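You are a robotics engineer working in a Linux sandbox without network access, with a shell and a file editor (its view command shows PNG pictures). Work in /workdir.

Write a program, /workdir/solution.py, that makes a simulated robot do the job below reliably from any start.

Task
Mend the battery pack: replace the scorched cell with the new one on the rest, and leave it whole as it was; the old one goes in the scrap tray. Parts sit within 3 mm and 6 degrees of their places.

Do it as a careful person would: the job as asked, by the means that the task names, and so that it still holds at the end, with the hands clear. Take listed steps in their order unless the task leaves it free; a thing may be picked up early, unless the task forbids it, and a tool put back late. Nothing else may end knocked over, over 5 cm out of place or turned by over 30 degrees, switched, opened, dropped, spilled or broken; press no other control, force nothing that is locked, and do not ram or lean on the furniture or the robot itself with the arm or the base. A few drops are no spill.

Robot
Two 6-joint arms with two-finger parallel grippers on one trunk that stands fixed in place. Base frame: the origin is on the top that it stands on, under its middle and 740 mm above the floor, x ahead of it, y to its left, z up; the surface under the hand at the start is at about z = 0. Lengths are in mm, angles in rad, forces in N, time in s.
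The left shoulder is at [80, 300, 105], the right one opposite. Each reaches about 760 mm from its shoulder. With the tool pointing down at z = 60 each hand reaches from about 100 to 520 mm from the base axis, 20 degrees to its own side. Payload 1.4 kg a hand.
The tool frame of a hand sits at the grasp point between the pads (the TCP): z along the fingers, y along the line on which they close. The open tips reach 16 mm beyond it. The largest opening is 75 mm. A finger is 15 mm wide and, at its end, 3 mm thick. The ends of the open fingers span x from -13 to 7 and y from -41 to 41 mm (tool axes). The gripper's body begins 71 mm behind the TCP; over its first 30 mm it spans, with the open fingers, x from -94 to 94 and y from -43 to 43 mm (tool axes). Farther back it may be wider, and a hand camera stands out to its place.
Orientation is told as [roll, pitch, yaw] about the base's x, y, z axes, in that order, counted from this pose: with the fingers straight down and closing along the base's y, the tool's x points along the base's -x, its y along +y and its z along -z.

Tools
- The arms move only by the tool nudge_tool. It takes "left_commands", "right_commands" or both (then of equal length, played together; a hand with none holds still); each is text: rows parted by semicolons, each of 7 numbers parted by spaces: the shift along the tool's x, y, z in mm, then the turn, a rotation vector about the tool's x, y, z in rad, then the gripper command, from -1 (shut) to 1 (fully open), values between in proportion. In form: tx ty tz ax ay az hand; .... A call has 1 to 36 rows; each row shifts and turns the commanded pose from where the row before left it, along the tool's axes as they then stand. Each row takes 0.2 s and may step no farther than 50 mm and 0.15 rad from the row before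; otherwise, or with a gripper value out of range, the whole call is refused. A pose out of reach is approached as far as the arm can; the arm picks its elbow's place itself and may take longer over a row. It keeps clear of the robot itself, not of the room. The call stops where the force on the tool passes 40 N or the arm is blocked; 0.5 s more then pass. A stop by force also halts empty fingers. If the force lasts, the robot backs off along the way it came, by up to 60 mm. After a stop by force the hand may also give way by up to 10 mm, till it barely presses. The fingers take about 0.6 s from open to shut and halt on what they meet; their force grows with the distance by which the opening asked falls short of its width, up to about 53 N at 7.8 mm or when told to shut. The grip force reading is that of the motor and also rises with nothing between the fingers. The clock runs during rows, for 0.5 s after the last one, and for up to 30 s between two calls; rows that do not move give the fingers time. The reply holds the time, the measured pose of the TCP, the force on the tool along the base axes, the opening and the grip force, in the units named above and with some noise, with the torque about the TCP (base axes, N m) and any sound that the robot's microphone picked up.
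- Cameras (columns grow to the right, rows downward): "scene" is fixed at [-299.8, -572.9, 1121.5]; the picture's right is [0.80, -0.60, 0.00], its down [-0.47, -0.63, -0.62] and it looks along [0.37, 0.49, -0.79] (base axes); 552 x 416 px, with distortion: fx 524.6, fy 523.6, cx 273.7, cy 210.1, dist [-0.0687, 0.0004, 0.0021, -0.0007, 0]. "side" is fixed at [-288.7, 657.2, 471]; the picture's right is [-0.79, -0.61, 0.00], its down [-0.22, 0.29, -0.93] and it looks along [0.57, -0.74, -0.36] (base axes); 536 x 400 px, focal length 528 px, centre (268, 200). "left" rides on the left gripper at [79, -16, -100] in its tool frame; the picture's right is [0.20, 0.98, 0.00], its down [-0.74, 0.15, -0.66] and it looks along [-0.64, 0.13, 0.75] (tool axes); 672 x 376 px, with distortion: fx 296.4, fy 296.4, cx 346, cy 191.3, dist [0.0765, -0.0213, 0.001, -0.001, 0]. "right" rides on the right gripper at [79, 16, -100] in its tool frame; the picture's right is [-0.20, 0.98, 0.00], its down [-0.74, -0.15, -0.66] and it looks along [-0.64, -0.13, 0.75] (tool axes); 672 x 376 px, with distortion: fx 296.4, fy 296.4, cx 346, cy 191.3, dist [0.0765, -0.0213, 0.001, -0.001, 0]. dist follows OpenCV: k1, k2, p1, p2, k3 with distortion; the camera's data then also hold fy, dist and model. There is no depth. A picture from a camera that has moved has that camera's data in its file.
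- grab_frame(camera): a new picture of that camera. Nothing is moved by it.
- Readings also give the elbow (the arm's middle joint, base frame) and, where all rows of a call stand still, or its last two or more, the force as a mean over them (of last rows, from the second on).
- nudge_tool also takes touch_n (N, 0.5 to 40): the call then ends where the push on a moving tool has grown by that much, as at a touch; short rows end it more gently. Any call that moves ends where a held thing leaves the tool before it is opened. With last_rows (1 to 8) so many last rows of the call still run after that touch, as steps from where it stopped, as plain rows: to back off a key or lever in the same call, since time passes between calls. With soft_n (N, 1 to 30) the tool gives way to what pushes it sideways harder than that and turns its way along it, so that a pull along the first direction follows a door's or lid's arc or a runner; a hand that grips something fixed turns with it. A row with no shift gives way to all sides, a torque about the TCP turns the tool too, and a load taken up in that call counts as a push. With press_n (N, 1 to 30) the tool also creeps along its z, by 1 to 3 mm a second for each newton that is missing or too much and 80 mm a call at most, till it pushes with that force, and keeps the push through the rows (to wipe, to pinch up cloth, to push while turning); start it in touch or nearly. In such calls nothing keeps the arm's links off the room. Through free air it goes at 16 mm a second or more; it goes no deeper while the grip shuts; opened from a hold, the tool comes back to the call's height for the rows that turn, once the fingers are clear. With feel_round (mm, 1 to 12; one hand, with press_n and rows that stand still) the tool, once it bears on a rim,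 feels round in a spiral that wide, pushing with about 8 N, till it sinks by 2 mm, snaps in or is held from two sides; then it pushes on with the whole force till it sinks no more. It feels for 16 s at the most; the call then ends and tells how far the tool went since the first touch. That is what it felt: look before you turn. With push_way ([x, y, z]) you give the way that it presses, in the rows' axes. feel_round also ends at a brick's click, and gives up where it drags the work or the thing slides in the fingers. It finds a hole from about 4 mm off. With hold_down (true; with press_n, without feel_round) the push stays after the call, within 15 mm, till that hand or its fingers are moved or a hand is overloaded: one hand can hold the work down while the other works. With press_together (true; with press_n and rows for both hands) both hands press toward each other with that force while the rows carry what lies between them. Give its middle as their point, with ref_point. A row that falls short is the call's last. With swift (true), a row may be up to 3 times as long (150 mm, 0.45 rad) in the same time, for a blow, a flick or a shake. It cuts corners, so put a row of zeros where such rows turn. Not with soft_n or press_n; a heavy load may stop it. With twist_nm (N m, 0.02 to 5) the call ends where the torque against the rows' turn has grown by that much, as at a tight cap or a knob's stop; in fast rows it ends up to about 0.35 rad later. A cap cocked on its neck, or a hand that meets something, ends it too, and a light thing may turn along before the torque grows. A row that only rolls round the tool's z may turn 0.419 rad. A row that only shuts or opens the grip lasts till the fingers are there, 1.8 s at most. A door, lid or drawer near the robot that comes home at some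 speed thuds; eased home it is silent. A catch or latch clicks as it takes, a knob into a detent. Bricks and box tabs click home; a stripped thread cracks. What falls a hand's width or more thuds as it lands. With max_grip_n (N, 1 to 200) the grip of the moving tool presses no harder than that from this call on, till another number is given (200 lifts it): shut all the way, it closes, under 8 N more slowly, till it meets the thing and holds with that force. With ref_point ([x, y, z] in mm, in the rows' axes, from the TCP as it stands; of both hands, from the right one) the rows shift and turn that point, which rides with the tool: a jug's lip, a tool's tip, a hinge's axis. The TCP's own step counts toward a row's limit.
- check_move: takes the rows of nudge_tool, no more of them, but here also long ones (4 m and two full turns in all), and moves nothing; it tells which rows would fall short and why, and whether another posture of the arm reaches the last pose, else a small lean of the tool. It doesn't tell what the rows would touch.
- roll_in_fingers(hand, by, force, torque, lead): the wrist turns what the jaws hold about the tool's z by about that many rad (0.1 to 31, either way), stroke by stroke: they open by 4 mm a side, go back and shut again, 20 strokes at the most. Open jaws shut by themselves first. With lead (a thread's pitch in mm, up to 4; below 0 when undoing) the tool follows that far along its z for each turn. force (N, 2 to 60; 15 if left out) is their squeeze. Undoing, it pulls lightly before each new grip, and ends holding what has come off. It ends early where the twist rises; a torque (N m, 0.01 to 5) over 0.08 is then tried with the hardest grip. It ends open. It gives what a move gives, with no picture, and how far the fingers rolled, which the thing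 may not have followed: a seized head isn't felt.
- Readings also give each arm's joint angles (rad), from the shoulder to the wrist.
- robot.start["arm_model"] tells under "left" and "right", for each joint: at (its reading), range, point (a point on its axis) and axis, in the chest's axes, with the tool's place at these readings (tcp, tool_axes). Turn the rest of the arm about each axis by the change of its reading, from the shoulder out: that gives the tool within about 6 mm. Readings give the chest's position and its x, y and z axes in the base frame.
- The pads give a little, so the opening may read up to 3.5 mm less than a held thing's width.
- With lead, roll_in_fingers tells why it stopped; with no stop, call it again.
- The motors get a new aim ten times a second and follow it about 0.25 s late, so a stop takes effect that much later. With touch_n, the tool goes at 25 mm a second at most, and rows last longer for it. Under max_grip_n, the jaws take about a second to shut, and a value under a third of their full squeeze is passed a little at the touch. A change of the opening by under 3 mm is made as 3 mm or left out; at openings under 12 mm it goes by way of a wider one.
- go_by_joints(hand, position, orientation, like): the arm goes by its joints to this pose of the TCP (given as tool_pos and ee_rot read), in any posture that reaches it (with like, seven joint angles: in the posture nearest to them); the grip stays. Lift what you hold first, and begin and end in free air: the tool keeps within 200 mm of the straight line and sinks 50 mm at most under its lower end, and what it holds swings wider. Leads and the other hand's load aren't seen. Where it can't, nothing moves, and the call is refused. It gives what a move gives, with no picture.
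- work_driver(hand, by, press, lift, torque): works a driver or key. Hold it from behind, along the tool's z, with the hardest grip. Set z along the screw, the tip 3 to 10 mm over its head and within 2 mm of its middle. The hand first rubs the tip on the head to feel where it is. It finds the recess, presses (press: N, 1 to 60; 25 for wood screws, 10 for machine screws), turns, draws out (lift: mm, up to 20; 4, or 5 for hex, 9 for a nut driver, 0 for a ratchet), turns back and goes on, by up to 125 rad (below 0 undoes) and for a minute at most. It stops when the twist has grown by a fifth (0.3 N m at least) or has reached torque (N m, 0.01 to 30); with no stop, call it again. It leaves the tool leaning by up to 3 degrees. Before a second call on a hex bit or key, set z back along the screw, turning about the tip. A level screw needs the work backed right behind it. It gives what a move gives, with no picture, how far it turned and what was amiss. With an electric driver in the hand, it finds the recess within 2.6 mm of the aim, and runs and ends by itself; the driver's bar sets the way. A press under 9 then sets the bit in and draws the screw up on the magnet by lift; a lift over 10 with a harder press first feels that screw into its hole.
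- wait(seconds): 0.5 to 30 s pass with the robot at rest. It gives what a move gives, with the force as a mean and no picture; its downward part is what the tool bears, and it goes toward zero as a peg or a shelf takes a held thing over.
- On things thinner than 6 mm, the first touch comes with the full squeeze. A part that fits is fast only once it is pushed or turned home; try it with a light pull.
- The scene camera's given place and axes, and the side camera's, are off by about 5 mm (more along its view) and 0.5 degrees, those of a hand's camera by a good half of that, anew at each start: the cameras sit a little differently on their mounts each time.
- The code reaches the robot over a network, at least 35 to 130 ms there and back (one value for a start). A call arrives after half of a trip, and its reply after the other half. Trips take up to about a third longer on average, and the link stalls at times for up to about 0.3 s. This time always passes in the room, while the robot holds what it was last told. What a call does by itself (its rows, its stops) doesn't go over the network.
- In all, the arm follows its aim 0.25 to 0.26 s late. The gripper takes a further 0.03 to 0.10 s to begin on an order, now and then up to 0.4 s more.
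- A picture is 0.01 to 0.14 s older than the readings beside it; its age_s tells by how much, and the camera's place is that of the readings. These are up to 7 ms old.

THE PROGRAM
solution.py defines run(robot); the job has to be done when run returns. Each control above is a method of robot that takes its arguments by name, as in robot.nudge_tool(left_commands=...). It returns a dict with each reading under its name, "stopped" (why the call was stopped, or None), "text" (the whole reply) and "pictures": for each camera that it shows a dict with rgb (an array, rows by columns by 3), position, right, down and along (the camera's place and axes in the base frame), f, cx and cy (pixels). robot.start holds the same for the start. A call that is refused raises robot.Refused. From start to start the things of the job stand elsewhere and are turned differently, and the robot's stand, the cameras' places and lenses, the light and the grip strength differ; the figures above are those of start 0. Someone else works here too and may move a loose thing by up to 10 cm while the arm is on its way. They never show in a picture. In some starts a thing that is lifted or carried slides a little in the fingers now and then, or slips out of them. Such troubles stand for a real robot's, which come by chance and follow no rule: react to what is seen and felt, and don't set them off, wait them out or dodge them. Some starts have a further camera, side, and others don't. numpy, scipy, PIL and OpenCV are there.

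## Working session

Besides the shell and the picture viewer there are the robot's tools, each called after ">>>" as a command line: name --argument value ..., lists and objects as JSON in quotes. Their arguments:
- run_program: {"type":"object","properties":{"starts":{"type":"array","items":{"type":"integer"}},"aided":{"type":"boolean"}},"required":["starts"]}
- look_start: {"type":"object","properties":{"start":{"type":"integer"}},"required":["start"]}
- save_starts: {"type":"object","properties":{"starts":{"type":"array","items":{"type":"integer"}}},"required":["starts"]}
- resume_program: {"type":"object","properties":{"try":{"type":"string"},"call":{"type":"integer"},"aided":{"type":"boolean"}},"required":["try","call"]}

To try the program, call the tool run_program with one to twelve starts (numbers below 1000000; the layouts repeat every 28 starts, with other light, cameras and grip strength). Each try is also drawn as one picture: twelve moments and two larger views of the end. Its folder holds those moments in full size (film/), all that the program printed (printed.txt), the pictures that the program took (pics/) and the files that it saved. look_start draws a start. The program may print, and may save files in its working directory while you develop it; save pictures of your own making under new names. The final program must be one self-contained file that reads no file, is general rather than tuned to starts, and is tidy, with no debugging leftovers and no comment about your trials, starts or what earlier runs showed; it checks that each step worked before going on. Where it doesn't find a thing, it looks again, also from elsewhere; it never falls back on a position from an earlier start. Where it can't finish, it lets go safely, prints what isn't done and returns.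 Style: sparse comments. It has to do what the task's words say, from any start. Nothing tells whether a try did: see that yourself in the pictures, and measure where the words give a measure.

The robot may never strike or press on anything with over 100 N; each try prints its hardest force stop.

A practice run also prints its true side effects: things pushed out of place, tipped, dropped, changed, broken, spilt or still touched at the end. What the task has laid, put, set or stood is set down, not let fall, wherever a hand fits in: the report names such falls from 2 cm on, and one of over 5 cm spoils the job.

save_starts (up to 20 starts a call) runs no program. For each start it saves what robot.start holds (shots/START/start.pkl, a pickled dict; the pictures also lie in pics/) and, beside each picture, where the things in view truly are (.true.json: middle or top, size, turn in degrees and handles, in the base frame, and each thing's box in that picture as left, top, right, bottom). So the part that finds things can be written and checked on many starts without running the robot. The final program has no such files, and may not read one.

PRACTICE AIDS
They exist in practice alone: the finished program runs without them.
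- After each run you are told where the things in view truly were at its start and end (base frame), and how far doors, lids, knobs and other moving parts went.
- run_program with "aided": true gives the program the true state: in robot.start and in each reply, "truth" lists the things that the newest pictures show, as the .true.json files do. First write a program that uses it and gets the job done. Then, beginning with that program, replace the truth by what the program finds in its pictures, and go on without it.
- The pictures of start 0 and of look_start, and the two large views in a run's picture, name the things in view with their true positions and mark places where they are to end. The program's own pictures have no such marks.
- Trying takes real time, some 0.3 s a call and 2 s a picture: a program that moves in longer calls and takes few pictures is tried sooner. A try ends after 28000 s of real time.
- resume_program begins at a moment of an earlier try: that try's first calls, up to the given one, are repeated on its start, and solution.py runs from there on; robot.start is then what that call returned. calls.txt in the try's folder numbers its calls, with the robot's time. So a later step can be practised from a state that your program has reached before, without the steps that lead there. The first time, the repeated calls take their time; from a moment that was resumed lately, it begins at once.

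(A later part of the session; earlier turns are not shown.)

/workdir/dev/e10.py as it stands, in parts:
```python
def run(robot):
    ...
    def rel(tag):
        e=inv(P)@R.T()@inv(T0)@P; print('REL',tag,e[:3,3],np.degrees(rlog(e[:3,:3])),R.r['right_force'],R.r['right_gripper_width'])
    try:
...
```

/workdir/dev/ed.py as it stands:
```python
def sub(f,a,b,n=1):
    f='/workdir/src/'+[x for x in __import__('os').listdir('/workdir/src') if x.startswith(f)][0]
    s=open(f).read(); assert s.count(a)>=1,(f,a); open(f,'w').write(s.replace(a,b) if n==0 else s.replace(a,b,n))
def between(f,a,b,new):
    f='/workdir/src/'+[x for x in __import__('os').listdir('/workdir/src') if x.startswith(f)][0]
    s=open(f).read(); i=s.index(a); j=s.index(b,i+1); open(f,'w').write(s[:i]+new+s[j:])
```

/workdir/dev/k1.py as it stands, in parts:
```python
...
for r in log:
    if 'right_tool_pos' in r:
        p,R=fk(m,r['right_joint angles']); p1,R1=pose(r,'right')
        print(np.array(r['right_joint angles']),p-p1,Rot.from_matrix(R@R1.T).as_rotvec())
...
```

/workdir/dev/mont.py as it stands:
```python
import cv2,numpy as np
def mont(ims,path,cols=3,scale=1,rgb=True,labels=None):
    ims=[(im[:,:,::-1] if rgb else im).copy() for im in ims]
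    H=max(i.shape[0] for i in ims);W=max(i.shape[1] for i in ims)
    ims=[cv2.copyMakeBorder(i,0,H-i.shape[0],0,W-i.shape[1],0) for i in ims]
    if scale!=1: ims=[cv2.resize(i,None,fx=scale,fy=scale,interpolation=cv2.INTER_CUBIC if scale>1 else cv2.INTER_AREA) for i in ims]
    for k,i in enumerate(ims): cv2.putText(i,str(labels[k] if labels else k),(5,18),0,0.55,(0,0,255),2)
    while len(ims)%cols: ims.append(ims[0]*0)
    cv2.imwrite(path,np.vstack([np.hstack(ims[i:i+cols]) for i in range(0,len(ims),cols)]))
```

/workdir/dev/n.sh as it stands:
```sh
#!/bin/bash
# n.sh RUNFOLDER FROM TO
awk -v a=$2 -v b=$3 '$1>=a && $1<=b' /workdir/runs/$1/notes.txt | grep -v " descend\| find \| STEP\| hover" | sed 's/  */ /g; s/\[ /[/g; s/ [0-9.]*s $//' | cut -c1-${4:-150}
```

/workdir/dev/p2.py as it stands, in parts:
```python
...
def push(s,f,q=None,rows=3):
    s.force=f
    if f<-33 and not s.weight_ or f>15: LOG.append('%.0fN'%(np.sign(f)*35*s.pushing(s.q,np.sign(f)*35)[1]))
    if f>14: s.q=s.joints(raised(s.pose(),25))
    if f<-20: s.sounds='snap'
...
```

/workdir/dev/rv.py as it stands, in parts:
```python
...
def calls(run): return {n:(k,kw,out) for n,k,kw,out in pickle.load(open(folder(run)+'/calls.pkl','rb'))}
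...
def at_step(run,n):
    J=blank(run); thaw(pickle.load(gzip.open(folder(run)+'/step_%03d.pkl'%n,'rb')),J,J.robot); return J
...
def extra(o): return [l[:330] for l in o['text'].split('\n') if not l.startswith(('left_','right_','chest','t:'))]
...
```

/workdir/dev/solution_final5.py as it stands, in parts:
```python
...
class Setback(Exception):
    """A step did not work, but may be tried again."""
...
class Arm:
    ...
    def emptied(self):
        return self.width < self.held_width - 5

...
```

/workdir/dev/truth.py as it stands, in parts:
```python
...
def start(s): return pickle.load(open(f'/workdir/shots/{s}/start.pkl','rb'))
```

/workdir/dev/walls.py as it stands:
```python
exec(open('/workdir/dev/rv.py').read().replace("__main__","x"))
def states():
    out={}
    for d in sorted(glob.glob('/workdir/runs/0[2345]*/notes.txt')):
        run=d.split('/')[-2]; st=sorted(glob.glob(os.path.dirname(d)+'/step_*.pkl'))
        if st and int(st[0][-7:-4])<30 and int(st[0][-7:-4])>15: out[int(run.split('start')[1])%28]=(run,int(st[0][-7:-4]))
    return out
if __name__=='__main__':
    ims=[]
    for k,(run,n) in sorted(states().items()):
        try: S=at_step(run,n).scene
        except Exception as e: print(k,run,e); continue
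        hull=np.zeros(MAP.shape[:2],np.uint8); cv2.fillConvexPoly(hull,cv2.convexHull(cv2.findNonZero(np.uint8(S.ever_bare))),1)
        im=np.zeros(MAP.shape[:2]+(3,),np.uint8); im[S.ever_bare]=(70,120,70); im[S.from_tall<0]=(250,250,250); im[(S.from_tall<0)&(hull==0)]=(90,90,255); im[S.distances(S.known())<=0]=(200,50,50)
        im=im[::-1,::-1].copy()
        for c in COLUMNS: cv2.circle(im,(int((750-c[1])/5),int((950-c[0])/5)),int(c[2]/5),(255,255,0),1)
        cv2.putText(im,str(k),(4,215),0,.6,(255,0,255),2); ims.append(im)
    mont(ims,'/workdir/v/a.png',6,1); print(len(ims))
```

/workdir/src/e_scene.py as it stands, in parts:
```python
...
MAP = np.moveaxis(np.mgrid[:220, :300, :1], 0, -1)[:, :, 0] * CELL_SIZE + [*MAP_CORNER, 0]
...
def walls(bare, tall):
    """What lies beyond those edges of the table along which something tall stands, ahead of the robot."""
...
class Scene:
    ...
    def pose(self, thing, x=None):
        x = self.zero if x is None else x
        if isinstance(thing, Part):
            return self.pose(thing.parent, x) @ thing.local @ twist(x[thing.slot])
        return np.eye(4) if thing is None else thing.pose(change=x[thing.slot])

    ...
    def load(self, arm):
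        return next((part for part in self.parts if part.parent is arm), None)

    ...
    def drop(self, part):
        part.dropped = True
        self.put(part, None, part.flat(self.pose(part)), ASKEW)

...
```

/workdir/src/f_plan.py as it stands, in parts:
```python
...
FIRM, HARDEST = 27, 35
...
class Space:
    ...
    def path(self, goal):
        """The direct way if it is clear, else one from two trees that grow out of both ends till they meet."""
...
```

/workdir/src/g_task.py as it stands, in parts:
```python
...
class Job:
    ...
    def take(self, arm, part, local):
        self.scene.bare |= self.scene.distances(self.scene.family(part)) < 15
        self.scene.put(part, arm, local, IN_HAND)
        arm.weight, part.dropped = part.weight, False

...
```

View /workdir/v/a.png

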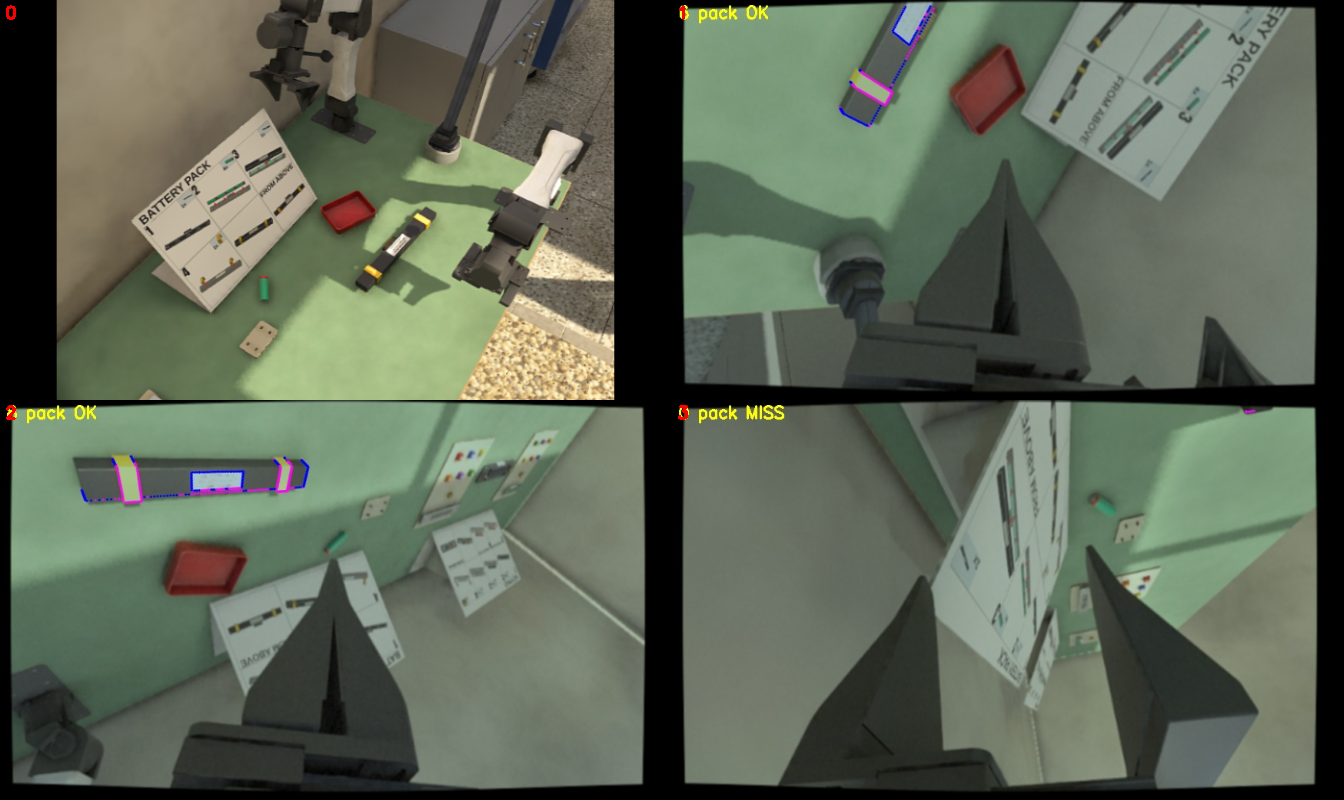

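```bash
cd /workdir && cat > dev/q2.py <<'E'
exec(open('/workdir/dev/rv.py').read().replace("__main__","x"))
C=calls('059_start4009')
for n in range(185,195):
    k,kw,o=C[n]
    print(n,k,list(kw)[0],o['t'],o['right_tool_pos'],o['right_ee_rot'],o['right_force'],o['right_gripper_width'],o['right_joint angles'],extra(o)[:2])
    if n in(189,190): print('   ',kw)
E
python3 dev/q2.py; cat > dev/q3.py <<'E'
exec(open('/workdir/dev/walls.py').read().replace("if __name__=='__main__':","if 0:"))
for d in sorted(glob.glob('/workdir/runs/0[45]*/notes.txt')):
    run=d.split('/')[-2]; st=sorted(glob.glob(os.path.dirname(d)+'/step_*.pkl'))
    if not st or not 15<int(st[0][-7:-4])<30: continue
    try: S=at_step(run,int(st[0][-7:-4])).scene
    except Exception as e: continue
    lab,n=ndimage.label(S.ever_bare); sz=np.bincount(lab.ravel())[1:]
    print(run,int(run.split('start')[1])%28,[(int(s),MAP[lab==i+1].mean(0)[:2].astype(int).tolist()) for i,s in sorted(enumerate(sz),key=lambda t:-t[1])])
E
python3 dev/q3.py | awk -F'\\), \\(' 'NF>1'
```

```text
185 nudge_tool right_commands 429.7 [321.7, 142.3, 32.5] [0.023, -0.501, 1.546] [0.7, -1.0, 2.2] 31.1 [0.988, 0.747, 0.0, 1.189, 0.782, 1.293, -0.504] ["right joints allow a turn about the tool's z of: [2.618, -1.571]"]
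186 nudge_tool right_commands 431.3 [321.2, 142.3, 32.3] [0.024, -0.501, 1.545] [-0.6, -2.7, 4.8] 16.6 [0.988, 0.747, 0.0, 1.189, 0.782, 1.293, -0.503] ["right joints allow a turn about the tool's z of: [2.618, -1.571]"]
187 nudge_tool right_commands 432.5 [323.5, 142.2, 36.0] [0.021, -0.508, 1.546] [-0.8, -1.5, -7.2] 16.6 [0.984, 0.744, 0.0, 1.185, 0.784, 1.292, -0.506] ["right joints allow a turn about the tool's z of: [2.618, -1.571]"]
188 nudge_tool right_commands 433.7 [323.0, 142.9, 37.1] [0.019, -0.509, 1.548] [-0.7, -1.3, -8.4] 16.6 [0.986, 0.742, 0.0, 1.183, 0.784, 1.292, -0.504] ["right joints allow a turn about the tool's z of: [2.618, -1.571]"]
189 nudge_tool right_commands 434.9 [323.6, 143.7, 40.7] [0.018, -0.515, 1.55] [-2.5, -3.8, -10.2] 16.6 [0.984, 0.74, 0.0, 1.173, 0.792, 1.29, -0.506] ["right joints allow a turn about the tool's z of: [2.618, -1.571]"]
    {'right_commands': '-9.71105 -2.39134 -5.57324 0.01075 -0.02866 -0.00976 -1.00000; -9.81304 -2.42330 -5.54620 0.01072 -0.02863 -0.00990 -1.00000; 0.00000 0.00000 0.00000 0.00000 0.00000 0.00000 -1.00000'}
190 nudge_tool right_commands 436.7 [337.7, 171.2, 98.4] [-0.089, -0.686, 1.622] [-0.1, -0.3, 1.2] 16.6 [0.983, 0.674, 0.0, 1.124, 0.716, 1.262, -0.504] ["right joints allow a turn about the tool's z of: [2.618, -1.571]", 'stops so far: 1']
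    {'right_commands': '-9.46682 -2.34687 -5.26234 0.01024 -0.02728 -0.00957 -1.00000; -9.55874 -2.37700 -5.23450 0.01021 -0.02725 -0.00969 -1.00000; 0.00000 0.00000 0.00000 0.00000 0.00000 0.00000 -1.00000'}
191 nudge_tool left_commands 438.7 [335.1, 167.7, 90.6] [-0.068, -0.661, 1.607] [-0.5, 0.4, 0.8] 16.6 [0.983, 0.682, 0.0, 1.129, 0.73, 1.262, -0.506] ["left joints allow a turn about the tool's z of: [2.443, -1.745]", 'stops so far: 1']
192 nudge_tool right_commands 440.3 [335.4, 167.4, 90.3] [-0.068, -0.661, 1.606] [0.6, 0.7, 0.1] 30.6 [0.983, 0.682, 0.0, 1.131, 0.73, 1.264, -0.504] ["right joints allow a turn about the tool's z of: [2.618, -1.571]", 'stops so far: 1']
193 go_by_joints hand 441.1 [335.4, 167.3, 90.1] [-0.068, -0.661, 1.606] [-0.1, 0.1, 1.2] 30.6 [0.983, 0.682, 0.0, 1.131, 0.73, 1.264, -0.504] ['stops so far: 1']
194 go_by_joints hand 441.9 [335.4, 167.3, 90.8] [-0.068, -0.663, 1.607] [0.1, -0.2, 0.2] 30.6 [0.983, 0.682, 0.0, 1.129, 0.731, 1.262, -0.506] ['stops so far: 1']
043_start2028 12 [(30635, [327, 26]), (426, [-39, -379])]
053_start3016 20 [(33309, [331, -47]), (419, [-28, -370])]
053_start3021 25 [(32936, [341, -29]), (418, [-20, -369]), (302, [-29, 399])]
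054_start3021 25 [(32892, [342, -31]), (424, [-21, -372]), (312, [-25, 397])]
056_start3033 9 [(25196, [308, -186]), (307, [-26, -331])]
059_start4025 21 [(25995, [442, 19]), (3014, [638, 607])]
```

```bash
cd /workdir && dev/n.sh 059_start4005 150 175 170; echo; dev/n.sh 059_start4081 240 300 170
```

```text
151 355.9 look r scorched cell OK [1.2 -0.1 1.7] [-0.4 0.1 0.1] pack+conn+cell+cell 0.91; scor 0.86; lid 0.91; clip 1.00 0.3s sco(7,8,0|2)
153 358.6 look r scorched cell OK [0.8 -0.2 0.4] [-0.1 -0.1 0.1] pack+conn+cell+cell 0.88; scor 0.82; lid 1.00 0.3s sco(7,8,0|2)
155 360.9 settle True [-0.3 0.8 1.3] [0.7 -0.1 -0.2]
156 362.9 settle True [-1.1 0.1 1.1] [-0.2 0.1 -0. ]
157 364.5 grip r 0 16.8
158 366.5 lay_down right scrap tray T(0,0,13|30,t0)
161 375.5 look r scrap tray OK [1.8 0.4 -1. ] [-0.2 -0.1 -0.2] scor 0.93; scra 0.89; clip 1.00 0.3s sco(13,7,2|1)
162 377.9 settle True [0.2 -0.8 -2.5] [0.6 -0.2 0. ]
163 379.7 release right . T(298,-283,13|-92,t0) .
164 380.5 ! nudge_tool stopped in row 1 (right hand): the force on the tool passed its limit at 40 N (the readings are from after the stop); the commanded pose is now the
164 380.5 SETBACK the right hand was held up
164 380.5 recover
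164 380.5 withdraw
167 384.1 pick scorched cell scrap tray .
169 385.7 look r scorched cell OK [0.8 -4.9 -0.4] [-0.3 0.1 -0.6] scra 0.86; scor 0.95; clip 1.00 0.3s sco(15,6,-0|1)
169 385.7 close_on right scorched cell T(-0,-4,12|-90,t8) 75
171 392.8 look r scorched cell OK [-0.7 3.3 0.1] [0.5 0.1 0.1] pack 0.78; scra 0.84; scor 0.80; clip 1.00 0.4s sco(15,6,0|1)
173 395.3 look r scorched cell OK [0.2 1.3 0.1] [0.2 -0. 0.2] scra 0.77; scor 0.77; clip 1.00 0.3s sco(15,6,0|2)
175 397.7 settle True [-0.6 -0.1 -1. ] [0.2 0.3 0.1]

243 501.8 settle True [-0.2 -0.1 -0.1] [0.3 -0.1 0. ]
244 503.6 press_in left lid T(0,2,16|0,t0) 8
246 506.5 push l -8 [194.2 -66.8 30.3] F [1. 0. 9.] other z 430.2 [-0. 1. 0.]
247 507.9 push l -3 [194.1 -67.1 30.7] F [-0. 2. 4.] other z 430.2 [0. 1. 1.]
248 507.9 look l lid OK [0.1 0.1 -0.2] [-0.1 -0. -0. ] lid 0.86; conn 0.87; scra 0.97 0.2s lid(-2,-2,0|-2)
248 507.9 misfit [0.8 1.6 -0.7 0.8 -1. -0.8]
248 507.9 release left pack T(0,0,16|0,t0) .
250 511.5 grip l 47 47.1
251 513.5 pick clip pack .
251 513.5 close_on left clip T(-3,0,9|180,t8) 62.9
253 516.7 look l clip OK [-0.1 -0.6 -0.9] [-0.1 0.1 -0.2] lid 1.00; scra 0.88; scor 0.94; clip 0.95 0.2s cli(6,-5,-0|-1)
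255 519.3 look l clip OK [0.3 0.3 0.3] [0.1 -0.1 -0. ] lid 0.88; clip 1.00 0.2s cli(6,-5,-0|-1)
256 520.8 settle True [0.4 0.9 0.7] [0.1 0.1 0.1]
257 522.7 settle True [0.5 0.7 -0.4] [0. 0.1 0.1]
258 524.3 grip l 0 39.8
261 529.5 look l pack OK [-0.4 0.3 0.4] [0. 0.1 0.1] clip 0.98; pack+lid 0.82; scra 0.91; scor 0.71 0.2s lid(-1,-2,1|-2) cli(1,-2,-0|-1)
263 531.6 look l pack OK [-0.4 -0.2 -0.3] [-0. 0.1 0. ] clip 0.95; pack+lid 0.96; scra 0.94; scor 0.81 0.3s lid(-1,-2,1|-2) cli(1,-2,-1|-1)
263 531.6 settle True [-0.4 -0.8 -1. ] [0.1 -0.2 0.2]
263 531.6 lower left clip T(-104,0,15|0,t0) 22 7
266 535.7 settle True [0.4 -0.1 0. ] [0.2 0. -0. ]
268 539.4 misfit [0.7 6.1 18.2 0.7 6.2 18.2]
270 541.0 look l pack OK [0.5 1.6 -0.1] [0.2 -0.1 0.1] clip 0.77; lid 0.72; scra 0.88; scor 0.64 0.2s lid(-3,-1,1|-1) cli(-0,-1,-1|-2)
270 541.0 settle True [-0.7 1.4 -0.8] [-0.2 0.2 0.1]
270 541.0 lower left clip T(-104,0,15|0,t0) 22 7
272 544.0 settle True [-0.2 0. 0. ] [0.3 0. -0.2]
274 547.7 misfit [0.6 -1. 20. 0.6 -1. 20.1]
276 549.2 look l pack OK [0.6 1.2 -0.1] [0.1 -0.1 -0. ] clip 0.91; lid 0.76; scra 0.91; scor 0.57 0.3s lid(-3,-1,1|-1) cli(-0,-1,-1|-1)
276 549.2 settle True [-2. 0.1 -1.1] [0.1 -0.1 0. ]
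276 549.2 lower left clip T(-102,1,15|0,t0) 22 7
279 553.4 settle True [0.2 0.2 -0.7] [-0. 0.1 0. ]
281 557.1 misfit [2.5 7.2 18. 2.5 7.4 18.1]
283 558.7 look l pack OK [0.9 1.9 0.2] [-0.2 -0.1 -1.7] clip 0.89; lid 0.86; scra 0.84; scor 0.67 0.3s lid(-2,-2,-1|-1) cli(-0,-2,-1|-2)
284 560.4 settle True [-0.9 0.3 -0.9] [-0.9 -0.1 0. ]
284 560.4 lower left clip T(-106,-1,15|0,t0) 22 7
286 562.9 settle True [0.2 0.2 0.2] [-0.3 0.2 0.1]
288 566.6 misfit [-1.5 -0.2 19.6 -1.5 -0.3 19.7]
288 566.6 SETBACK a clip did not snap home
288 566.6 recover
288 566.6 withdraw
291 570.0 look l pack OK [0.5 0.4 -0. ] [-0.3 0. -0. ] clip 0.94; pack+lid 0.93; scra 0.89; scor 0.89 0.2s lid(0,-2,-1|-1) cli(1,-2,-0|-1)
293 572.4 look l pack OK [-0.3 0.4 0.2] [0. -0. 0.1] clip 1.00; pack+lid 0.92; scra 0.91; scor 0.67 0.1s lid(0,-2,-1|-1) cli(1,-2,-1|-0)
293 572.4 settle True [-1.7 -0.7 -0. ] [-0.1 0. 0.2]
293 572.4 lower left clip T(-104,0,15|0,t0) 22 7
295 575.3 settle True [-0. -0. -0.6] [-0.1 0.3 0.3]
297 579.0 misfit [-0.3 -0.5 3.5 -0.3 -0.5 3.4]
298 579.0 look l pack OK [0.4 -0.8 0.5] [-0.1 -0.1 -0. ] clip 0.92; lid 0.59; scra 0.97; scor 1.00 0.3s lid(0,-2,-1|-1) cli(2,-2,-2|-0)
298 579.0 settle True [0.2 0.7 0. ] [-0.2 0.1 -0.1]
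298 579.0 press_in left clip T(-104,0,15|0,t0) 35
300 582.3 push l -12 [203.5 37.8 22.9] F [0. 0. 13.] other z 430.0 [-1. -0. -1.]
```

```bash
cd /workdir && cat > dev/q4.py <<'E'
import glob,re,numpy as np
rows=[]
for f in sorted(glob.glob('/workdir/runs/0[45]*/notes.txt')):
    L=open(f).read().split('\n'); cur=None
    for l in L:
        if ' pull_out ' in l: cur=dict(run=f.split('/')[-2],n=l.split()[0],part=l.split()[3],z=[],o=[],end='')
        elif cur is not None:
            m=re.search(r'push [lr] (\d+) \[([^\]]*)\].*other z ([\d.]+)',l)
            if m: cur['z'].append(float(m[2].split()[2])); cur['o'].append(float(m[3]))
            if 'SETBACK' in l and not cur['end']: cur['end']=l.split('SETBACK')[1]
            if 'STEP' in l:
                if cur['z']: rows.append(cur)
                cur=None
print(len(rows))
for r in rows:
    z=np.array(r['z'])-r['z'][0]; o=np.array(r['o'])-r['o'][0]
    if r['end'] or z[-1]<35 or (len(z)>1 and z[-2]>9): print(r['run'],r['n'],r['part'],z.round(0),o[-1].round(0),r['end'])
E
python3 dev/q4.py | cut -c1-150 | head -70
```

```text
107
041_start2022 37 clip [ 0.  0.  0. 34.] 0.0 
041_start2022 69 clip [ 0.  0.  1. 35.] 0.0 
043_start2028 68 clip [ 0.  0. 18. 27.] 0.0 
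043_start2032 67 clip [ 0.  0. 18. 20. 27.] -0.0 
043_start2035 70 clip [ 0.  0.  7. 10. 14. 16. 21. 41.] 0.0 
043_start2035 155 scorched [ 0.  2. 32.] 0.0  the right arm came too near the rest of the robot
043_start2037 76 clip [ 0.  0. 13. 15. 21. 35.] -0.0 
047_start2060 68 clip [ 0.  0.  0. 19. 30.] 0.0 
047_start2060 118 scorched [ 0.  0.  2. 21. 37.] 0.0 
047_start2063 71 clip [ 0.  0. 35.] 0.0 
053_start3007 39 clip [ 0.  0. 19. 27.] 0.0 
053_start3014 120 scorched [ 0.  0.  3. 28.] 0.0 
053_start3016 36 clip [ 0. 26.] 0.0 
053_start3016 68 clip [ 0.  3. 10. 12. 18. 21. 40.] 0.0 
053_start3016 120 scorched [0. 0. 1. 3. 3. 3. 3. 3.] 0.0  the left arm came too near the rest of the robot
053_start3017 85 clip [ 0.  0.  0. 17. 35.] -0.0 
053_start3021 37 clip [ 0.  0.  1.  1. 35.] 0.0 
054_start3007 39 clip [ 0.  0. 18. 26.] -0.0 
054_start3021 37 clip [ 0.  0.  1.  1. 35.] 0.0 
056_start3027 95 clip [ 0.  0. 18. 24.] 0.0 
056_start3027 155 scorched [ 0.  0.  2. 22.] 0.0 
056_start3029 72 clip [ 0.  1. 34.] -0.0 
056_start3029 122 scorched [ 0.  0.  1.  6. 32.] -0.0 
056_start3031 69 clip [ 0.  0. 17. 21. 37.] -0.0 
056_start3033 139 scorched [ 0.  2. 32.] 0.0 
059_start4007 72 clip [ 0.  0. 20. 32.] 0.0 
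059_start4007 123 scorched [ 0.  0.  3. 25.] -0.0 
059_start4009 72 clip [0. 1. 1. 2. 3. 4. 4. 4.] 0.0  the clip sits too tight
059_start4009 171 scorched [0. 1. 5.] 0.0  the right hand was held up
059_start4018 38 clip [ 0.  0.  8. 30.] 0.0 
059_start4023 38 clip [ 0.  0. 21.] 0.0 
059_start4023 70 clip [ 0.  0. 19. 48.] -0.0 
059_start4023 121 scorched [ 0.  0.  1. 17. 60.] 0.0 
059_start4041 41 clip [ 0.  0.  1. 34.] -0.0 
059_start4053 76 clip [ 0.  0.  0. 11. 55.] 0.0 
```

```bash
cd /workdir && dev/n.sh 059_start4081 303 505 170 | grep -v "look . pack OK\|withdraw\|recover" | cut -c1-130 | head -120
```

```text
303 586.0 push l -35 [202.3 40.7 17.2] F [0. 1. 32.] other z 430.0 [-0. 1. 0.]
304 587.5 push l -3 [203.6 37.6 23. ] F [-0. 1. 9.] other z 430.0 [0. 0. 1.]
306 589.4 settle True [0.5 -1.9 -0.6] [-0. 0.1 0. ]
306 589.4 lower left clip T(-104,0,15|0,t0) 22 7
308 592.4 settle True [-0.2 -0.4 -0.1] [0.4 0.1 -0.1]
310 596.1 misfit [1.7 7.8 17.8 1.7 7.8 18. ]
313 599.4 settle True [0. -0.2 0.4] [-0.5 0. 0.1]
313 599.4 lower left clip T(-102,1,15|0,t0) 22 7
315 601.9 settle True [0.1 0.1 0. ] [-0.3 0.1 0. ]
317 605.6 misfit [0.7 0.9 3.2 0.7 0.9 3.1]
319 607.1 settle True [0.1 -0.7 0.2] [0. -0.1 -0. ]
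319 607.1 press_in left clip T(-102,0,15|0,t0) 35
321 609.9 push l -12 [207.9 36.1 22.9] F [-1. 0. 11.] other z 430.1 [-1. 0. -1.]
322 611.1 ! nudge_tool None snap 
322 611.1 push l -21 [207.8 36.2 21.4] F [-1. 0. 22.] other z 430.1 [1. 0. -0.]
323 612.6 push l -3 [208. 35.6 22.5] F [0. 1. 6.] other z 430.1 [1. 0. 0.]
323 612.6 release left pack T(-104,0,15|0,t0) .
325 615.7 grip l 54 53.8
326 617.8 pick clip pack .
327 623.8 close_on right clip T(5,-0,9|-0,t24) 62.9
329 627.9 look r clip OK [-0.3 0.3 -0.3] [0.2 0. 0.2] clip 0.94 0.2s cli(-7,-4,-0|-1)
331 630.5 look r clip OK [-0.2 0.1 -0. ] [-0. 0. -0.] clip 0.97 0.2s cli(-7,-4,-0|-1)
333 633.1 settle True [-0.5 0.5 -2.1] [0.4 0.3 -0.4]
335 636.1 settle True [0.5 0.7 1.6] [-0.5 0. 0.1]
336 637.7 grip r 0 40.0
341 650.1 settle True [0.1 1. -0.9] [-0.1 0.2 0.1]
341 650.1 lower right clip T(104,0,15|0,t0) 22 7
343 655.4 settle True [-0.3 0.2 -0.2] [0.4 0. 0.6]
345 659.1 misfit [-0.9 0. 4. -0.9 0. 3.9]
346 659.1 look r pack MISS [0.2 0.3 -0.1] [-0.1 -0.1 -0.1] 0.4s lid(-1,-3,1|-1) cli(-4,2,-5|-2)
348 662.0 settle True [0.6 0.1 0.1] [-0.3 0.3 -0.1]
348 662.0 press_in right clip T(104,0,15|0,t0) 35
350 664.7 push r -12 [191.9 -191.9 25.5] F [-0. 1. 10.] other z 443.5 [0. 1. 2.]
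351 666.0 push r -21 [189.2 -192.5 24.2] F [1. 0. 20.] other z 443.5 [0. 1. 2.]
352 667.2 push r -28 [186.3 -193.7 22.5] F [-1. 0. 26.] other z 443.5 [-1. 0. 2.]
353 668.2 ! nudge_tool None None REACH
353 668.2 SETBACK the right arm came too near the rest of the robot
353 668.2 push r -35 [185.3 -194.7 22. ] F [-1. 1. 29.] other z 443.5 [0. 0. 1.]
354 669.7 push r -3 [192.7 -193.9 25.4] F [-0. -2. 6.] other z 443.5 [-0. 0. 1.]
356 671.6 settle True [2.3 -0.3 1.5] [1.2 -0.4 -0.7]
356 671.6 lower right clip T(104,0,15|0,t0) 22 7
365 682.3 settle False [1.3 0.3 0.4] [-0.1 -0.1 -0. ]
367 686.0 misfit [-2.5 2.3 17.3 -2.5 2. 16.9]
369 687.8 settle True [0.5 1. 0.5] [0.2 -0.7 -0.5]
369 687.8 lower right clip T(106,1,15|0,t0) 22 7
378 698.6 settle False [1.7 1.1 0.8] [0.1 -0.5 -0.3]
380 702.3 misfit [-1.8 1.1 17.6 -1.8 1. 17.2]
383 705.6 settle True [1. 1.2 -0.3] [0.1 -0.6 -0. ]
383 705.6 lower right clip T(102,-1,15|0,t0) 22 7
392 715.8 settle False [2.3 0.5 2.5] [1. -0.1 -0.7]
394 719.5 misfit [-1.4 0.6 4. -1.4 0.6 4. ]
395 719.5 look r pack MISS [0.3 0.1 -0.3] [-0. -0.1 -0.1] 0.4s lid(-0,-3,0|-1) cli(-3,2,-6|-3)
395 719.5 settle True [0.6 0.1 1.1] [-0.1 -0.2 0.1]
395 719.5 press_in right clip T(102,0,15|0,t0) 35
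397 723.1 push r -12 [192.9 -191.5 23.7] F [-0. -2. 9.] other z 443.5 [-0. -0. 2.]
398 724.4 push r -21 [190.6 -191.8 22.8] F [1. -1. 19.] other z 443.5 [0. -0. 0.]
399 725.6 push r -28 [187.6 -193.1 21.1] F [1. 2. 22.] other z 443.5 [-1. -0. 0.]
400 726.7 ! nudge_tool None None REACH
400 726.7 SETBACK the right arm came too near the rest of the robot
400 726.7 push r -35 [186.1 -194. 20.4] F [3. -1. 29.] other z 443.5 [-1. 0. 1.]
401 728.2 push r -3 [193.3 -193.3 23.8] F [1. -2. 6.] other z 443.5 [0. -0. 1.]
401 728.2 SETBACK a clip did not snap home
407 742.1 park clip pack .
408 746.6 lay_down right . T(415,10,13|160,t0)
410 756.3 look r clip OK [3. -0. 2.9] [0.1 1. 0.9] clip 0.56; scra 0.98; scor 0.94 0.3s cli(3,-6,-3|-2)
411 758.9 settle True [-0.3 0.7 2.4] [-0.2 -0.2 0.1]
412 760.9 release right . T(416,10,13|160,t0) .
413 762.6 grip r 54 54.1
415 764.7 look r clip OK [-2.8 -0.6 1.5] [-0.2 0.3 0.8] scra 0.94; scor 1.00; clip 1.00 0.3s cli(1,-6,0|-1)
415 764.7 pick clip pack .
415 764.7 close_on right clip T(3,-0,9|-0,t8) 62.9
417 768.0 look r clip OK [1.1 -0.6 -1.1] [-0.1 -0.3 0.1] scra 0.98; scor 0.57; clip 0.88 0.3s cli(2,-6,0|-1)
419 770.7 look r clip OK [-0.4 0.6 0.5] [0. 0. -0.1] scra 1.00; scor 0.66; clip 0.99 0.3s cli(1,-6,0|-1)
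424 776.5 settle False [-1. -1. -2.8] [0.9 0. -0.3]
426 779.5 settle True [-0.6 -1.2 -1.3] [0.3 0.5 0. ]
427 781.3 grip r 0 40.0
432 791.5 settle True [-1. -2.2 -1.4] [-0.2 0.4 0.6]
432 791.5 lower right clip T(104,0,15|0,t0) 22 7
434 794.6 settle True [0.3 -0.2 -0.4] [-0.4 0.2 0.1]
436 798.4 misfit [-0.8 7.2 17.1 -0.8 7.1 17.2]
439 801.5 settle True [-0. -1.6 -1. ] [0.6 0.2 0.4]
439 801.5 lower right clip T(104,0,15|0,t0) 22 7
443 806.1 settle True [-0.1 0.3 0.5] [-0.1 -0.2 -0.1]
445 809.9 misfit [-0.4 7.1 17.6 -0.4 7. 17.7]
447 811.5 settle True [-1.4 -0.7 -0. ] [-0. 0.2 -0. ]
447 811.5 lower right clip T(106,1,15|0,t0) 22 7
453 819.0 settle True [-0.1 -0.2 -0.3] [-0.1 0.2 0.2]
455 822.7 misfit [1.1 0.2 20.5 1.1 0.1 20.5]
457 824.2 settle True [-1. -0.5 -0.6] [-0.4 0.4 0.1]
457 824.2 lower right clip T(102,-1,15|0,t0) 22 7
459 827.4 settle True [-0.2 -0.1 -0.3] [-0.2 0.3 -0. ]
461 831.1 misfit [-1.4 -1.4 20.2 -1.4 -1.4 20.2]
461 831.1 SETBACK a clip did not snap home
466 836.6 settle True [0.8 -0.6 -0.3] [0.3 0.2 -0. ]
466 836.6 lower right clip T(104,0,15|0,t0) 22 7
469 840.5 settle True [0.1 -0.4 0.4] [0.3 -0.1 0.1]
471 844.3 misfit [1.1 0.4 3.6 1.1 0.4 3.7]
474 846.9 settle True [0. 0.3 0. ] [-0.1 0.2 -0.2]
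474 846.9 press_in right clip T(104,0,15|0,t0) 35
476 849.6 push r -12 [207. -180.1 21.9] F [0. 1. 11.] other z 444.2 [1. 0. 1.]
477 850.8 ! nudge_tool None snap 
477 850.8 push r -21 [206.5 -179.3 20.6] F [1. 2. 19.] other z 444.2 [-0. -0. 0.]
478 852.3 push r -3 [207.3 -179.1 21.6] F [1. 0. 6.] other z 444.3 [1. 0. 1.]
478 852.3 release right pack T(104,0,15|0,t0) .
480 855.4 grip r 54 53.8
481 857.5 pick pack . .
482 863.4 close_on left pack T(-4,0,30|180,t8) 56
487 872.2 settle True [-0.4 0.5 -1. ] [0.4 0. -0.1]
489 875.1 settle True [0.4 -0.2 0.3] [0.1 -0.5 -0. ]
490 876.8 grip l 0 33.1
491 878.9 lay_down left . T(380,59,0|-7,t0)
497 889.2 settle True [-0.4 -0.1 -2.2] [-0.2 0.6 0. ]
498 891.3 release left . T(380,59,0|-7,t0) .
499 893.8 grip l 47 47.1
501 895.8 check_tray
504 904.1 look r scrap tray OK [-0.8 1.8 0.4] [0.2 0.2 -0.1] conn+lid+clip+clip 0.76; scra 0.66; scor 0.78
```

```bash
cd /workdir && cat > dev/q2.py <<'E'
exec(open('/workdir/dev/rv.py').read().replace("__main__","x"))
C=calls('059_start4005')
for n in range(159,168):
    k,kw,o=C[n]
    print(n,k,list(kw)[0],o['t'],o.get('right_tool_pos'),o.get('right_ee_rot'),o.get('right_force'),o.get('right_gripper_width'),o.get('right_joint angles'),extra(o)[:3])
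    if n in(163,164): print('   ',kw)
E
python3 dev/q2.py | cut -c1-700; dev/n.sh 059_start4005 175 200; python3 dev/rv.py 059_start4005 "[161,169,171,173]"
```

```text
159 nudge_tool right_commands 374.3 [287.5, -282.2, 67.9] [-0.058, -0.002, -1.532] [3.6, 0.6, -0.7] 16.8 [-0.106, -0.079, 0.0, 2.131, 1.145, 1.581, 1.428] ["right joints allow a turn about the tool's z of: [0.524, -3.84]"]
160 nudge_tool right_commands 375.5 [285.4, -285.4, 65.0] [-0.066, 0.002, -1.613] [3.1, 1.2, 0.3] 16.8 [-0.127, -0.087, 0.0, 2.15, 1.145, 1.576, 1.487] ["right joints allow a turn about the tool's z of: [0.524, -3.84]"]
175 397.7 settle True [-0.6 -0.1 -1. ] [0.2 0.3 0.1]
176 399.5 settle True [-1.4 0. 0.2] [0.3 0.3 0. ]
177 401.1 grip r 0 63.9
178 403.0 lay_down right scrap tray T(0,0,13|0,t0)
180 405.4 look r scrap tray OK [0.6 0.4 -0.4] [-0.1 -0.1 -0.1] scor 0.80; scra 0.69; clip 0.96 0.3s sco(14,7,1|1)
181 408.2 settle True [-0.6 0.4 -0.4] [0.4 -0.1 -0.4]
182 410.0 release right . T(297,-283,13|-122,t0) .
183 411.6 grip r 75 75.0
185 413.5 look r scorched cell OK [0.4 -5. 0.2] [0.1 0.1 0.6] scra 1.00; scor 0.89; clip 1.00 0.3s sco(16,4,-0|2)
185 413.5 pick new cell pack .
186 418.2 close_on left new cell T(5,-0,12|-0,t16) 39.8
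188 425.4 look l new cell OK [-1.5 1.3 0.3] [0.3 -0.2 0.3] new 1.00; lid 1.00 0.2s new(2,1,-1|2)
190 427.9 look l new cell OK [-0.6 -0.3 0.4] [-0.1 0.2 -0.1] new 0.99; lid 1.00 0.2s new(2,1,-1|2)
192 430.1 settle True [0.7 0.1 -0.3] [0.3 -0. -0.1]
193 431.9 settle True [1. -0.4 0. ] [0.1 -0.2 -0.3]
194 433.4 grip l 0 16.8
197 439.2 look l pack OK [-2.4 0.9 -0.8] [0.2 0.3 0.3] new 0.69; pack+conn 0.61; scra 0.89; lid 1.00 0.3s new(5,6,-0|2) cel(3,6,0|2)
199 441.5 look l pack OK [0.3 0.2 0.5] [0. -0.1 0.1] new 0.66; pack+conn+cell 0.59; scra 0.81; lid 0.91 0.3s new(5,7,-0|1) cel(3,6,0|2)
199 441.5 settle True [1.4 0.4 0.2] [0.1 -0.3 -0.4]
199 441.5 lower left new cell T(-34,0,12|180,t0) 12 7Traceback (most recent call last):
  File "/workdir/dev/q2.py", line 5, in <module>
    print(n,k,list(kw)[0],o['t'],o.get('right_tool_pos'),o.get('right_ee_rot'),o.get('right_force'),o.get('right_gripper_width'),o.get('right_joint angles'),extra(o)[:3])
                          ~^^^^^
KeyError: 't'
```

View /workdir/v/a.png

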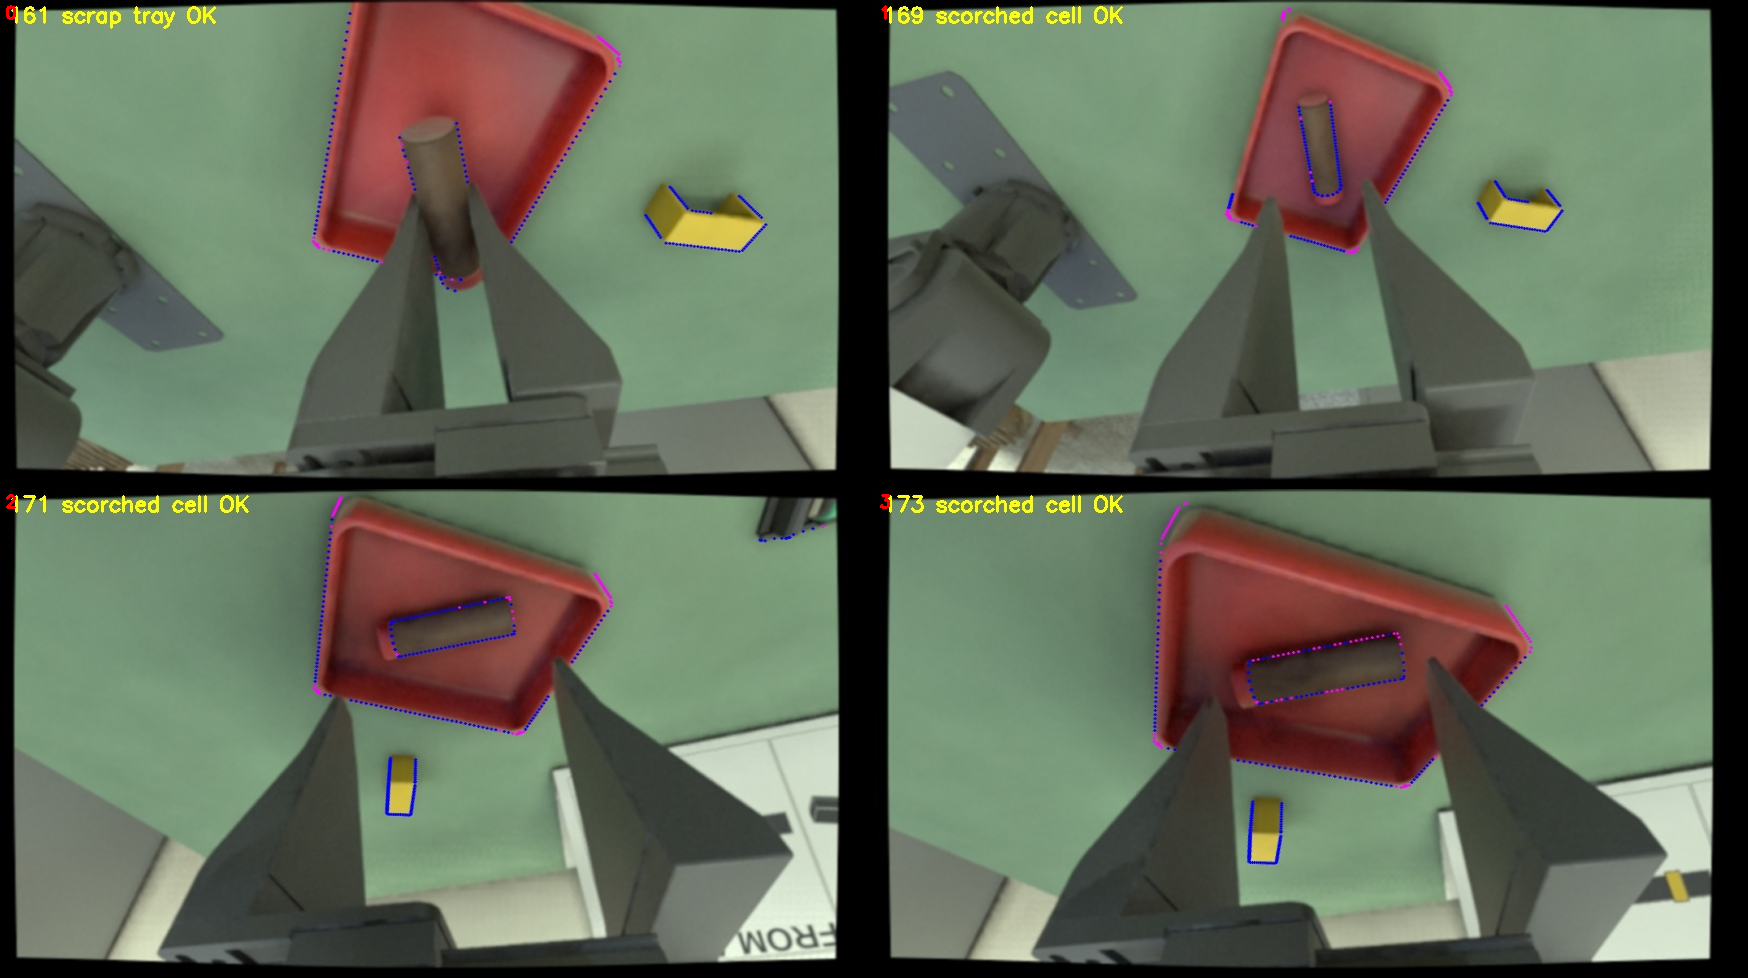

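```bash
cd /workdir && sed -i "s/o\['t'\]/o.get('t')/" dev/q2.py && python3 dev/q2.py | cut -c1-900; python3 - <<'E'
import pickle,glob
for f in sorted(glob.glob('/workdir/runs/0[345]*/calls.pkl')):
    L=pickle.load(open(f,'rb'))
    s=[(n,o['stopped'][:70]) for n,k,kw,o in L if o.get('stopped') and 'force' in o['stopped']]
    if s: print(f.split('/')[-2], s)
E
```

```text
159 nudge_tool right_commands 374.3 [287.5, -282.2, 67.9] [-0.058, -0.002, -1.532] [3.6, 0.6, -0.7] 16.8 [-0.106, -0.079, 0.0, 2.131, 1.145, 1.581, 1.428] ["right joints allow a turn about the tool's z of: [0.524, -3.84]"]
160 nudge_tool right_commands 375.5 [285.4, -285.4, 65.0] [-0.066, 0.002, -1.613] [3.1, 1.2, 0.3] 16.8 [-0.127, -0.087, 0.0, 2.15, 1.145, 1.576, 1.487] ["right joints allow a turn about the tool's z of: [0.524, -3.84]"]
161 grab_frame camera None None None None None None ['taken']
162 nudge_tool right_commands 377.9 [283.2, -284.7, 28.7] [-0.079, 0.0, -1.618] [-0.6, 0.1, 1.5] 16.8 [-0.124, -0.035, 0.0, 2.257, 0.998, 1.578, 1.494] ["right joints allow a turn about the tool's z of: [0.524, -3.84]"]
163 nudge_tool right_commands 379.7 [283.7, -284.2, 23.1] [-0.087, 0.002, -1.616] [0.4, -0.7, 13.0] 16.8 [-0.124, -0.016, 0.0, 2.264, 0.981, 1.576, 1.492] ["right joints allow a turn about the tool's z of: [0.524, -3.84]"]
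    {'right_commands': '2.02469 0.17311 2.95400 0.00424 0.00748 -0.01022 -1.00000; 0.40676 0.07342 3.37365 -0.00321 0.00176 -0.00013 -1.00000; 0.14107 0.06380 3.22417 -0.00293 0.00042 -0.00007 -1.00000; 0.00810 0.01497 2.16231 -0.00192 -0.00016 -0.00006 -1.00000; -0.22242 -0.01768 1.12915 -0.00088 -0.00125 -0.00002 -1.00000; 0.00000 0.00000 0.00000 0.00000 0.00000 0.00000 -1.00000'}
164 nudge_tool right_commands 380.5 [282.8, -284.6, 18.9] [-0.082, 0.002, -1.618] [0.0, -0.2, 3.2] 30.6 [-0.124, -0.017, 0.0, 2.281, 0.958, 1.576, 1.492] ["right joints allow a turn about the tool's z of: [0.524, -3.84]", 'stops so far: 1, the hardest at 40 N', 'stopped in row 1 (right hand): the force on the tool passed its limit at 40 N (the readings are from after the stop); the commanded pose is now the measured one']
    {'right_commands': '0.00000 0.00000 0.00000 0.00000 0.00000 0.00000 -0.17867; 0.00000 0.00000 0.00000 0.00000 0.00000 0.00000 -0.17867; 0.00000 0.00000 0.00000 0.00000 0.00000 0.00000 -0.17867; 0.00000 0.00000 0.00000 0.00000 0.00000 0.00000 -0.17867'}
165 nudge_tool right_commands 382.5 [283.2, -284.3, 62.9] [-0.096, 0.002, -1.616] [-0.5, -1.8, -3.1] 30.9 [-0.122, -0.066, 0.0, 2.143, 1.159, 1.578, 1.494] ["right joints allow a turn about the tool's z of: [0.524, -3.84]", 'stops so far: 1, the hardest at 40 N']
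166 go_by_joints hand 383.3 [283.1, -284.3, 63.0] [-0.096, 0.002, -1.616] [0.0, -0.7, -2.8] 30.9 [-0.122, -0.066, 0.0, 2.143, 1.159, 1.578, 1.494] ['stops so far: 1, the hardest at 40 N']
167 go_by_joints hand 384.1 [283.8, -284.5, 62.7] [-0.094, 0.002, -1.616] [-0.1, 0.2, -0.6] 30.9 [-0.124, -0.066, 0.0, 2.143, 1.157, 1.576, 1.494] ['stops so far: 1, the hardest at 40 N']
030_start9 [(103, 'stopped in row 1 (right hand): the force on the tool passed its limit '), (133, 'stopped in row 1 (right hand): the force on the tool passed its limit '), (171, 'stopped in row 1 (right hand): the force on the tool passed its limit '), (181, 'stopped in row 1 (right hand): the force on the tool passed its limit '), (191, 'stopped in row 1 (right hand): the force on the tool passed its limit '), (201, 'stopped in row 1 (right hand): the force on the tool passed its limit '), (211, 'stopped in row 1 (right hand): the force on the tool passed its limit ')]
035_start5 [(282, 'stopped in row 1 (right hand): the force on the tool passed its limit ')]
059_start4005 [(164, 'stopped in row 1 (right hand): the force on the tool passed its limit ')]
```

```bash
cd /workdir && for f in runs/0[345]*/notes.txt; do awk -v r=$(basename $(dirname $f)) '/STEP/{s=$0; sub(/.*STEP /,"",s)} / (press_in|pull_out|lower|lay_down|close_on|hover|release|hold_down|withdraw|descend) /{f=$3} /! nudge_tool stopped/{print r, $1, "[" s "]", f, ($0 ~ /blocked/ ? "blocked" : ($0 ~ /force/ ? "force" : "other"))}' $f; done | awk '{print}' | head -60; grep -l "held up" runs/0[45]*/printed.txt | xargs grep "held up" | cut -c1-140
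```

```text
030_start3 97 [take off a clip] descend blocked
030_start3 110 [take off a clip] descend blocked
030_start3 121 [take off a clip] descend blocked
030_start8 111 [take off a clip] descend blocked
030_start9 103 [take off a clip] release force
030_start9 133 [take off a clip] release force
030_start9 171 [take off a clip] descend force
030_start9 181 [take off a clip] descend force
030_start9 191 [take off a clip] descend force
030_start9 201 [take off a clip] descend force
030_start9 211 [take off a clip] descend force
035_start11 291 [put the pack back] lay_down other
035_start5 282 [take off a clip] descend force
037_start23 136 [take out the scorched cell] descend other
038_start1009 110 [take off the lid] descend other
053_start3007 162 [put in the new cell] hover other
053_start3017 82 [take off a clip] hover blocked
053_start3021 93 [put the clip aside] lay_down other
056_start3027 185 [lay the scorched cell in the tray] lay_down other
056_start3033 116 [take off the lid] descend other
056_start3033 216 [put on the lid] hover other
059_start4005 164 [lay the scorched cell in the tray] release force
059_start4009 190 [take out the scorched cell] descend blocked
runs/053_start3017/printed.txt:Could not take off a clip this time: the right hand was held up.
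runs/055_start3029/printed.txt:Could not put on a clip this time: the right hand was held up.
runs/055_start3033/printed.txt:Could not put the clip aside this time: the left hand was held up.
runs/055_start3033/printed.txt:Could not put the clip aside this time: the left hand was held up.
runs/055_start3033/printed.txt:Could not set the clip down this time: the left hand was held up.
runs/055_start3033/printed.txt:Could not set the clip down this time: the left hand was held up.
runs/055_start3033/printed.txt:Could not set the clip down this time: the left hand was held up.
runs/055_start3033/printed.txt:Could not set the clip down this time: the left hand was held up.
runs/059_start4005/printed.txt:Could not lay the scorched cell in the tray this time: the right hand was held up.
runs/059_start4009/printed.txt:Could not take out the scorched cell this time: the right hand was held up.
```

```bash
cd /workdir && cp -r src dev/src_bak9 && python3 - <<'E'
exec(open('/workdir/dev/ed.py').read())
between('g', "        pressed = holder.pose()[2, 3]\n", "        self.take(puller, part, local)\n", '''        lift, pressed = 0, holder.pose()[2, 3]
        for force in np.linspace(0, HARDEST, 10)[2:]:
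            # As the part comes free, the hand may leap so fast that the robot stops it.
            with contextlib.suppress(Setback):
                puller.push(force, q, 2)
            yielded = max(holder.pose()[2, 3] - pressed, 0)
            lift = puller.pose()[2, 3] - start[2, 3] - 2.2 * yielded
            if lift > 22 or yielded > 4 or not puller.force:
                break
        if puller.emptied() or 10 < lift <= 22:
            scene.drop(part)
            raise Setback('the %s did not come out cleanly' % part.name)
        if lift <= 22:
            scene.tight = True
            self.done.discard(scene.shell)
            raise Setback('the %s sits too tight' % part.name)
''')
E
grep -n "def between" -A8 dev/ed.py; sed -n '/def pull_out/,/def lay_down/p' src/g_task.py
```

```text
4:def between(f,a,b,new):
5-    f='/workdir/src/'+[x for x in __import__('os').listdir('/workdir/src') if x.startswith(f)][0]
6-    s=open(f).read(); i=s.index(a); j=s.index(b,i+1); open(f,'w').write(s[:i]+new+s[j:])
    def pull_out(self, part, base=None, seats=()):
        """One hand holds the pack down while the other pulls the part out of its seat."""
        scene = self.scene
        self.find(scene.shell)
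        cost, *plan = plan_pull(scene, part, lambda arm, local: self.goal_cost(arm, part, local, base, seats) / 6)
        if cost > UNFIT:
            self.done.discard(scene.shell)
            raise Setback('both hands do not fit in at the %s' % part.name)
        puller, grasp, local, (held, hold, opening) = plan
        holder = puller.other
        self.go_home(puller)
        self.hold_down(holder, held, hold, opening)
        self.close_on(puller, part, grasp, opening_for(part, grasp))
        gap = (holder.pose() - scene.pose(held) @ hold)[:3, 3]
        if norm(gap[:2]) > 13 or gap[2] < -18:
            raise Setback('the holding fingers slid off')
        local, q, start = self.held_as(puller, part, grasp, local), puller.q, puller.pose()
        lift, pressed = 0, holder.pose()[2, 3]
        for force in np.linspace(0, HARDEST, 10)[2:]:
            # As the part comes free, the hand may leap so fast that the robot stops it.
            with contextlib.suppress(Setback):
                puller.push(force, q, 2)
            yielded = max(holder.pose()[2, 3] - pressed, 0)
            lift = puller.pose()[2, 3] - start[2, 3] - 2.2 * yielded
            if lift > 22 or yielded > 4 or not puller.force:
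                break
        if puller.emptied() or 10 < lift <= 22:
            scene.drop(part)
            raise Setback('the %s did not come out cleanly' % part.name)
        if lift <= 22:
            scene.tight = True
            self.done.discard(scene.shell)
            raise Setback('the %s sits too tight' % part.name)
        self.take(puller, part, local)
        with contextlib.suppress(Shortfall):
            puller.line(raised(start, HOVER), 15, free=False)
        self.withdraw()
        scene.shake(scene.shell, 3)
        self.look(holder, [scene.shell])

    def lay_down(self, arm, base, seat):
```

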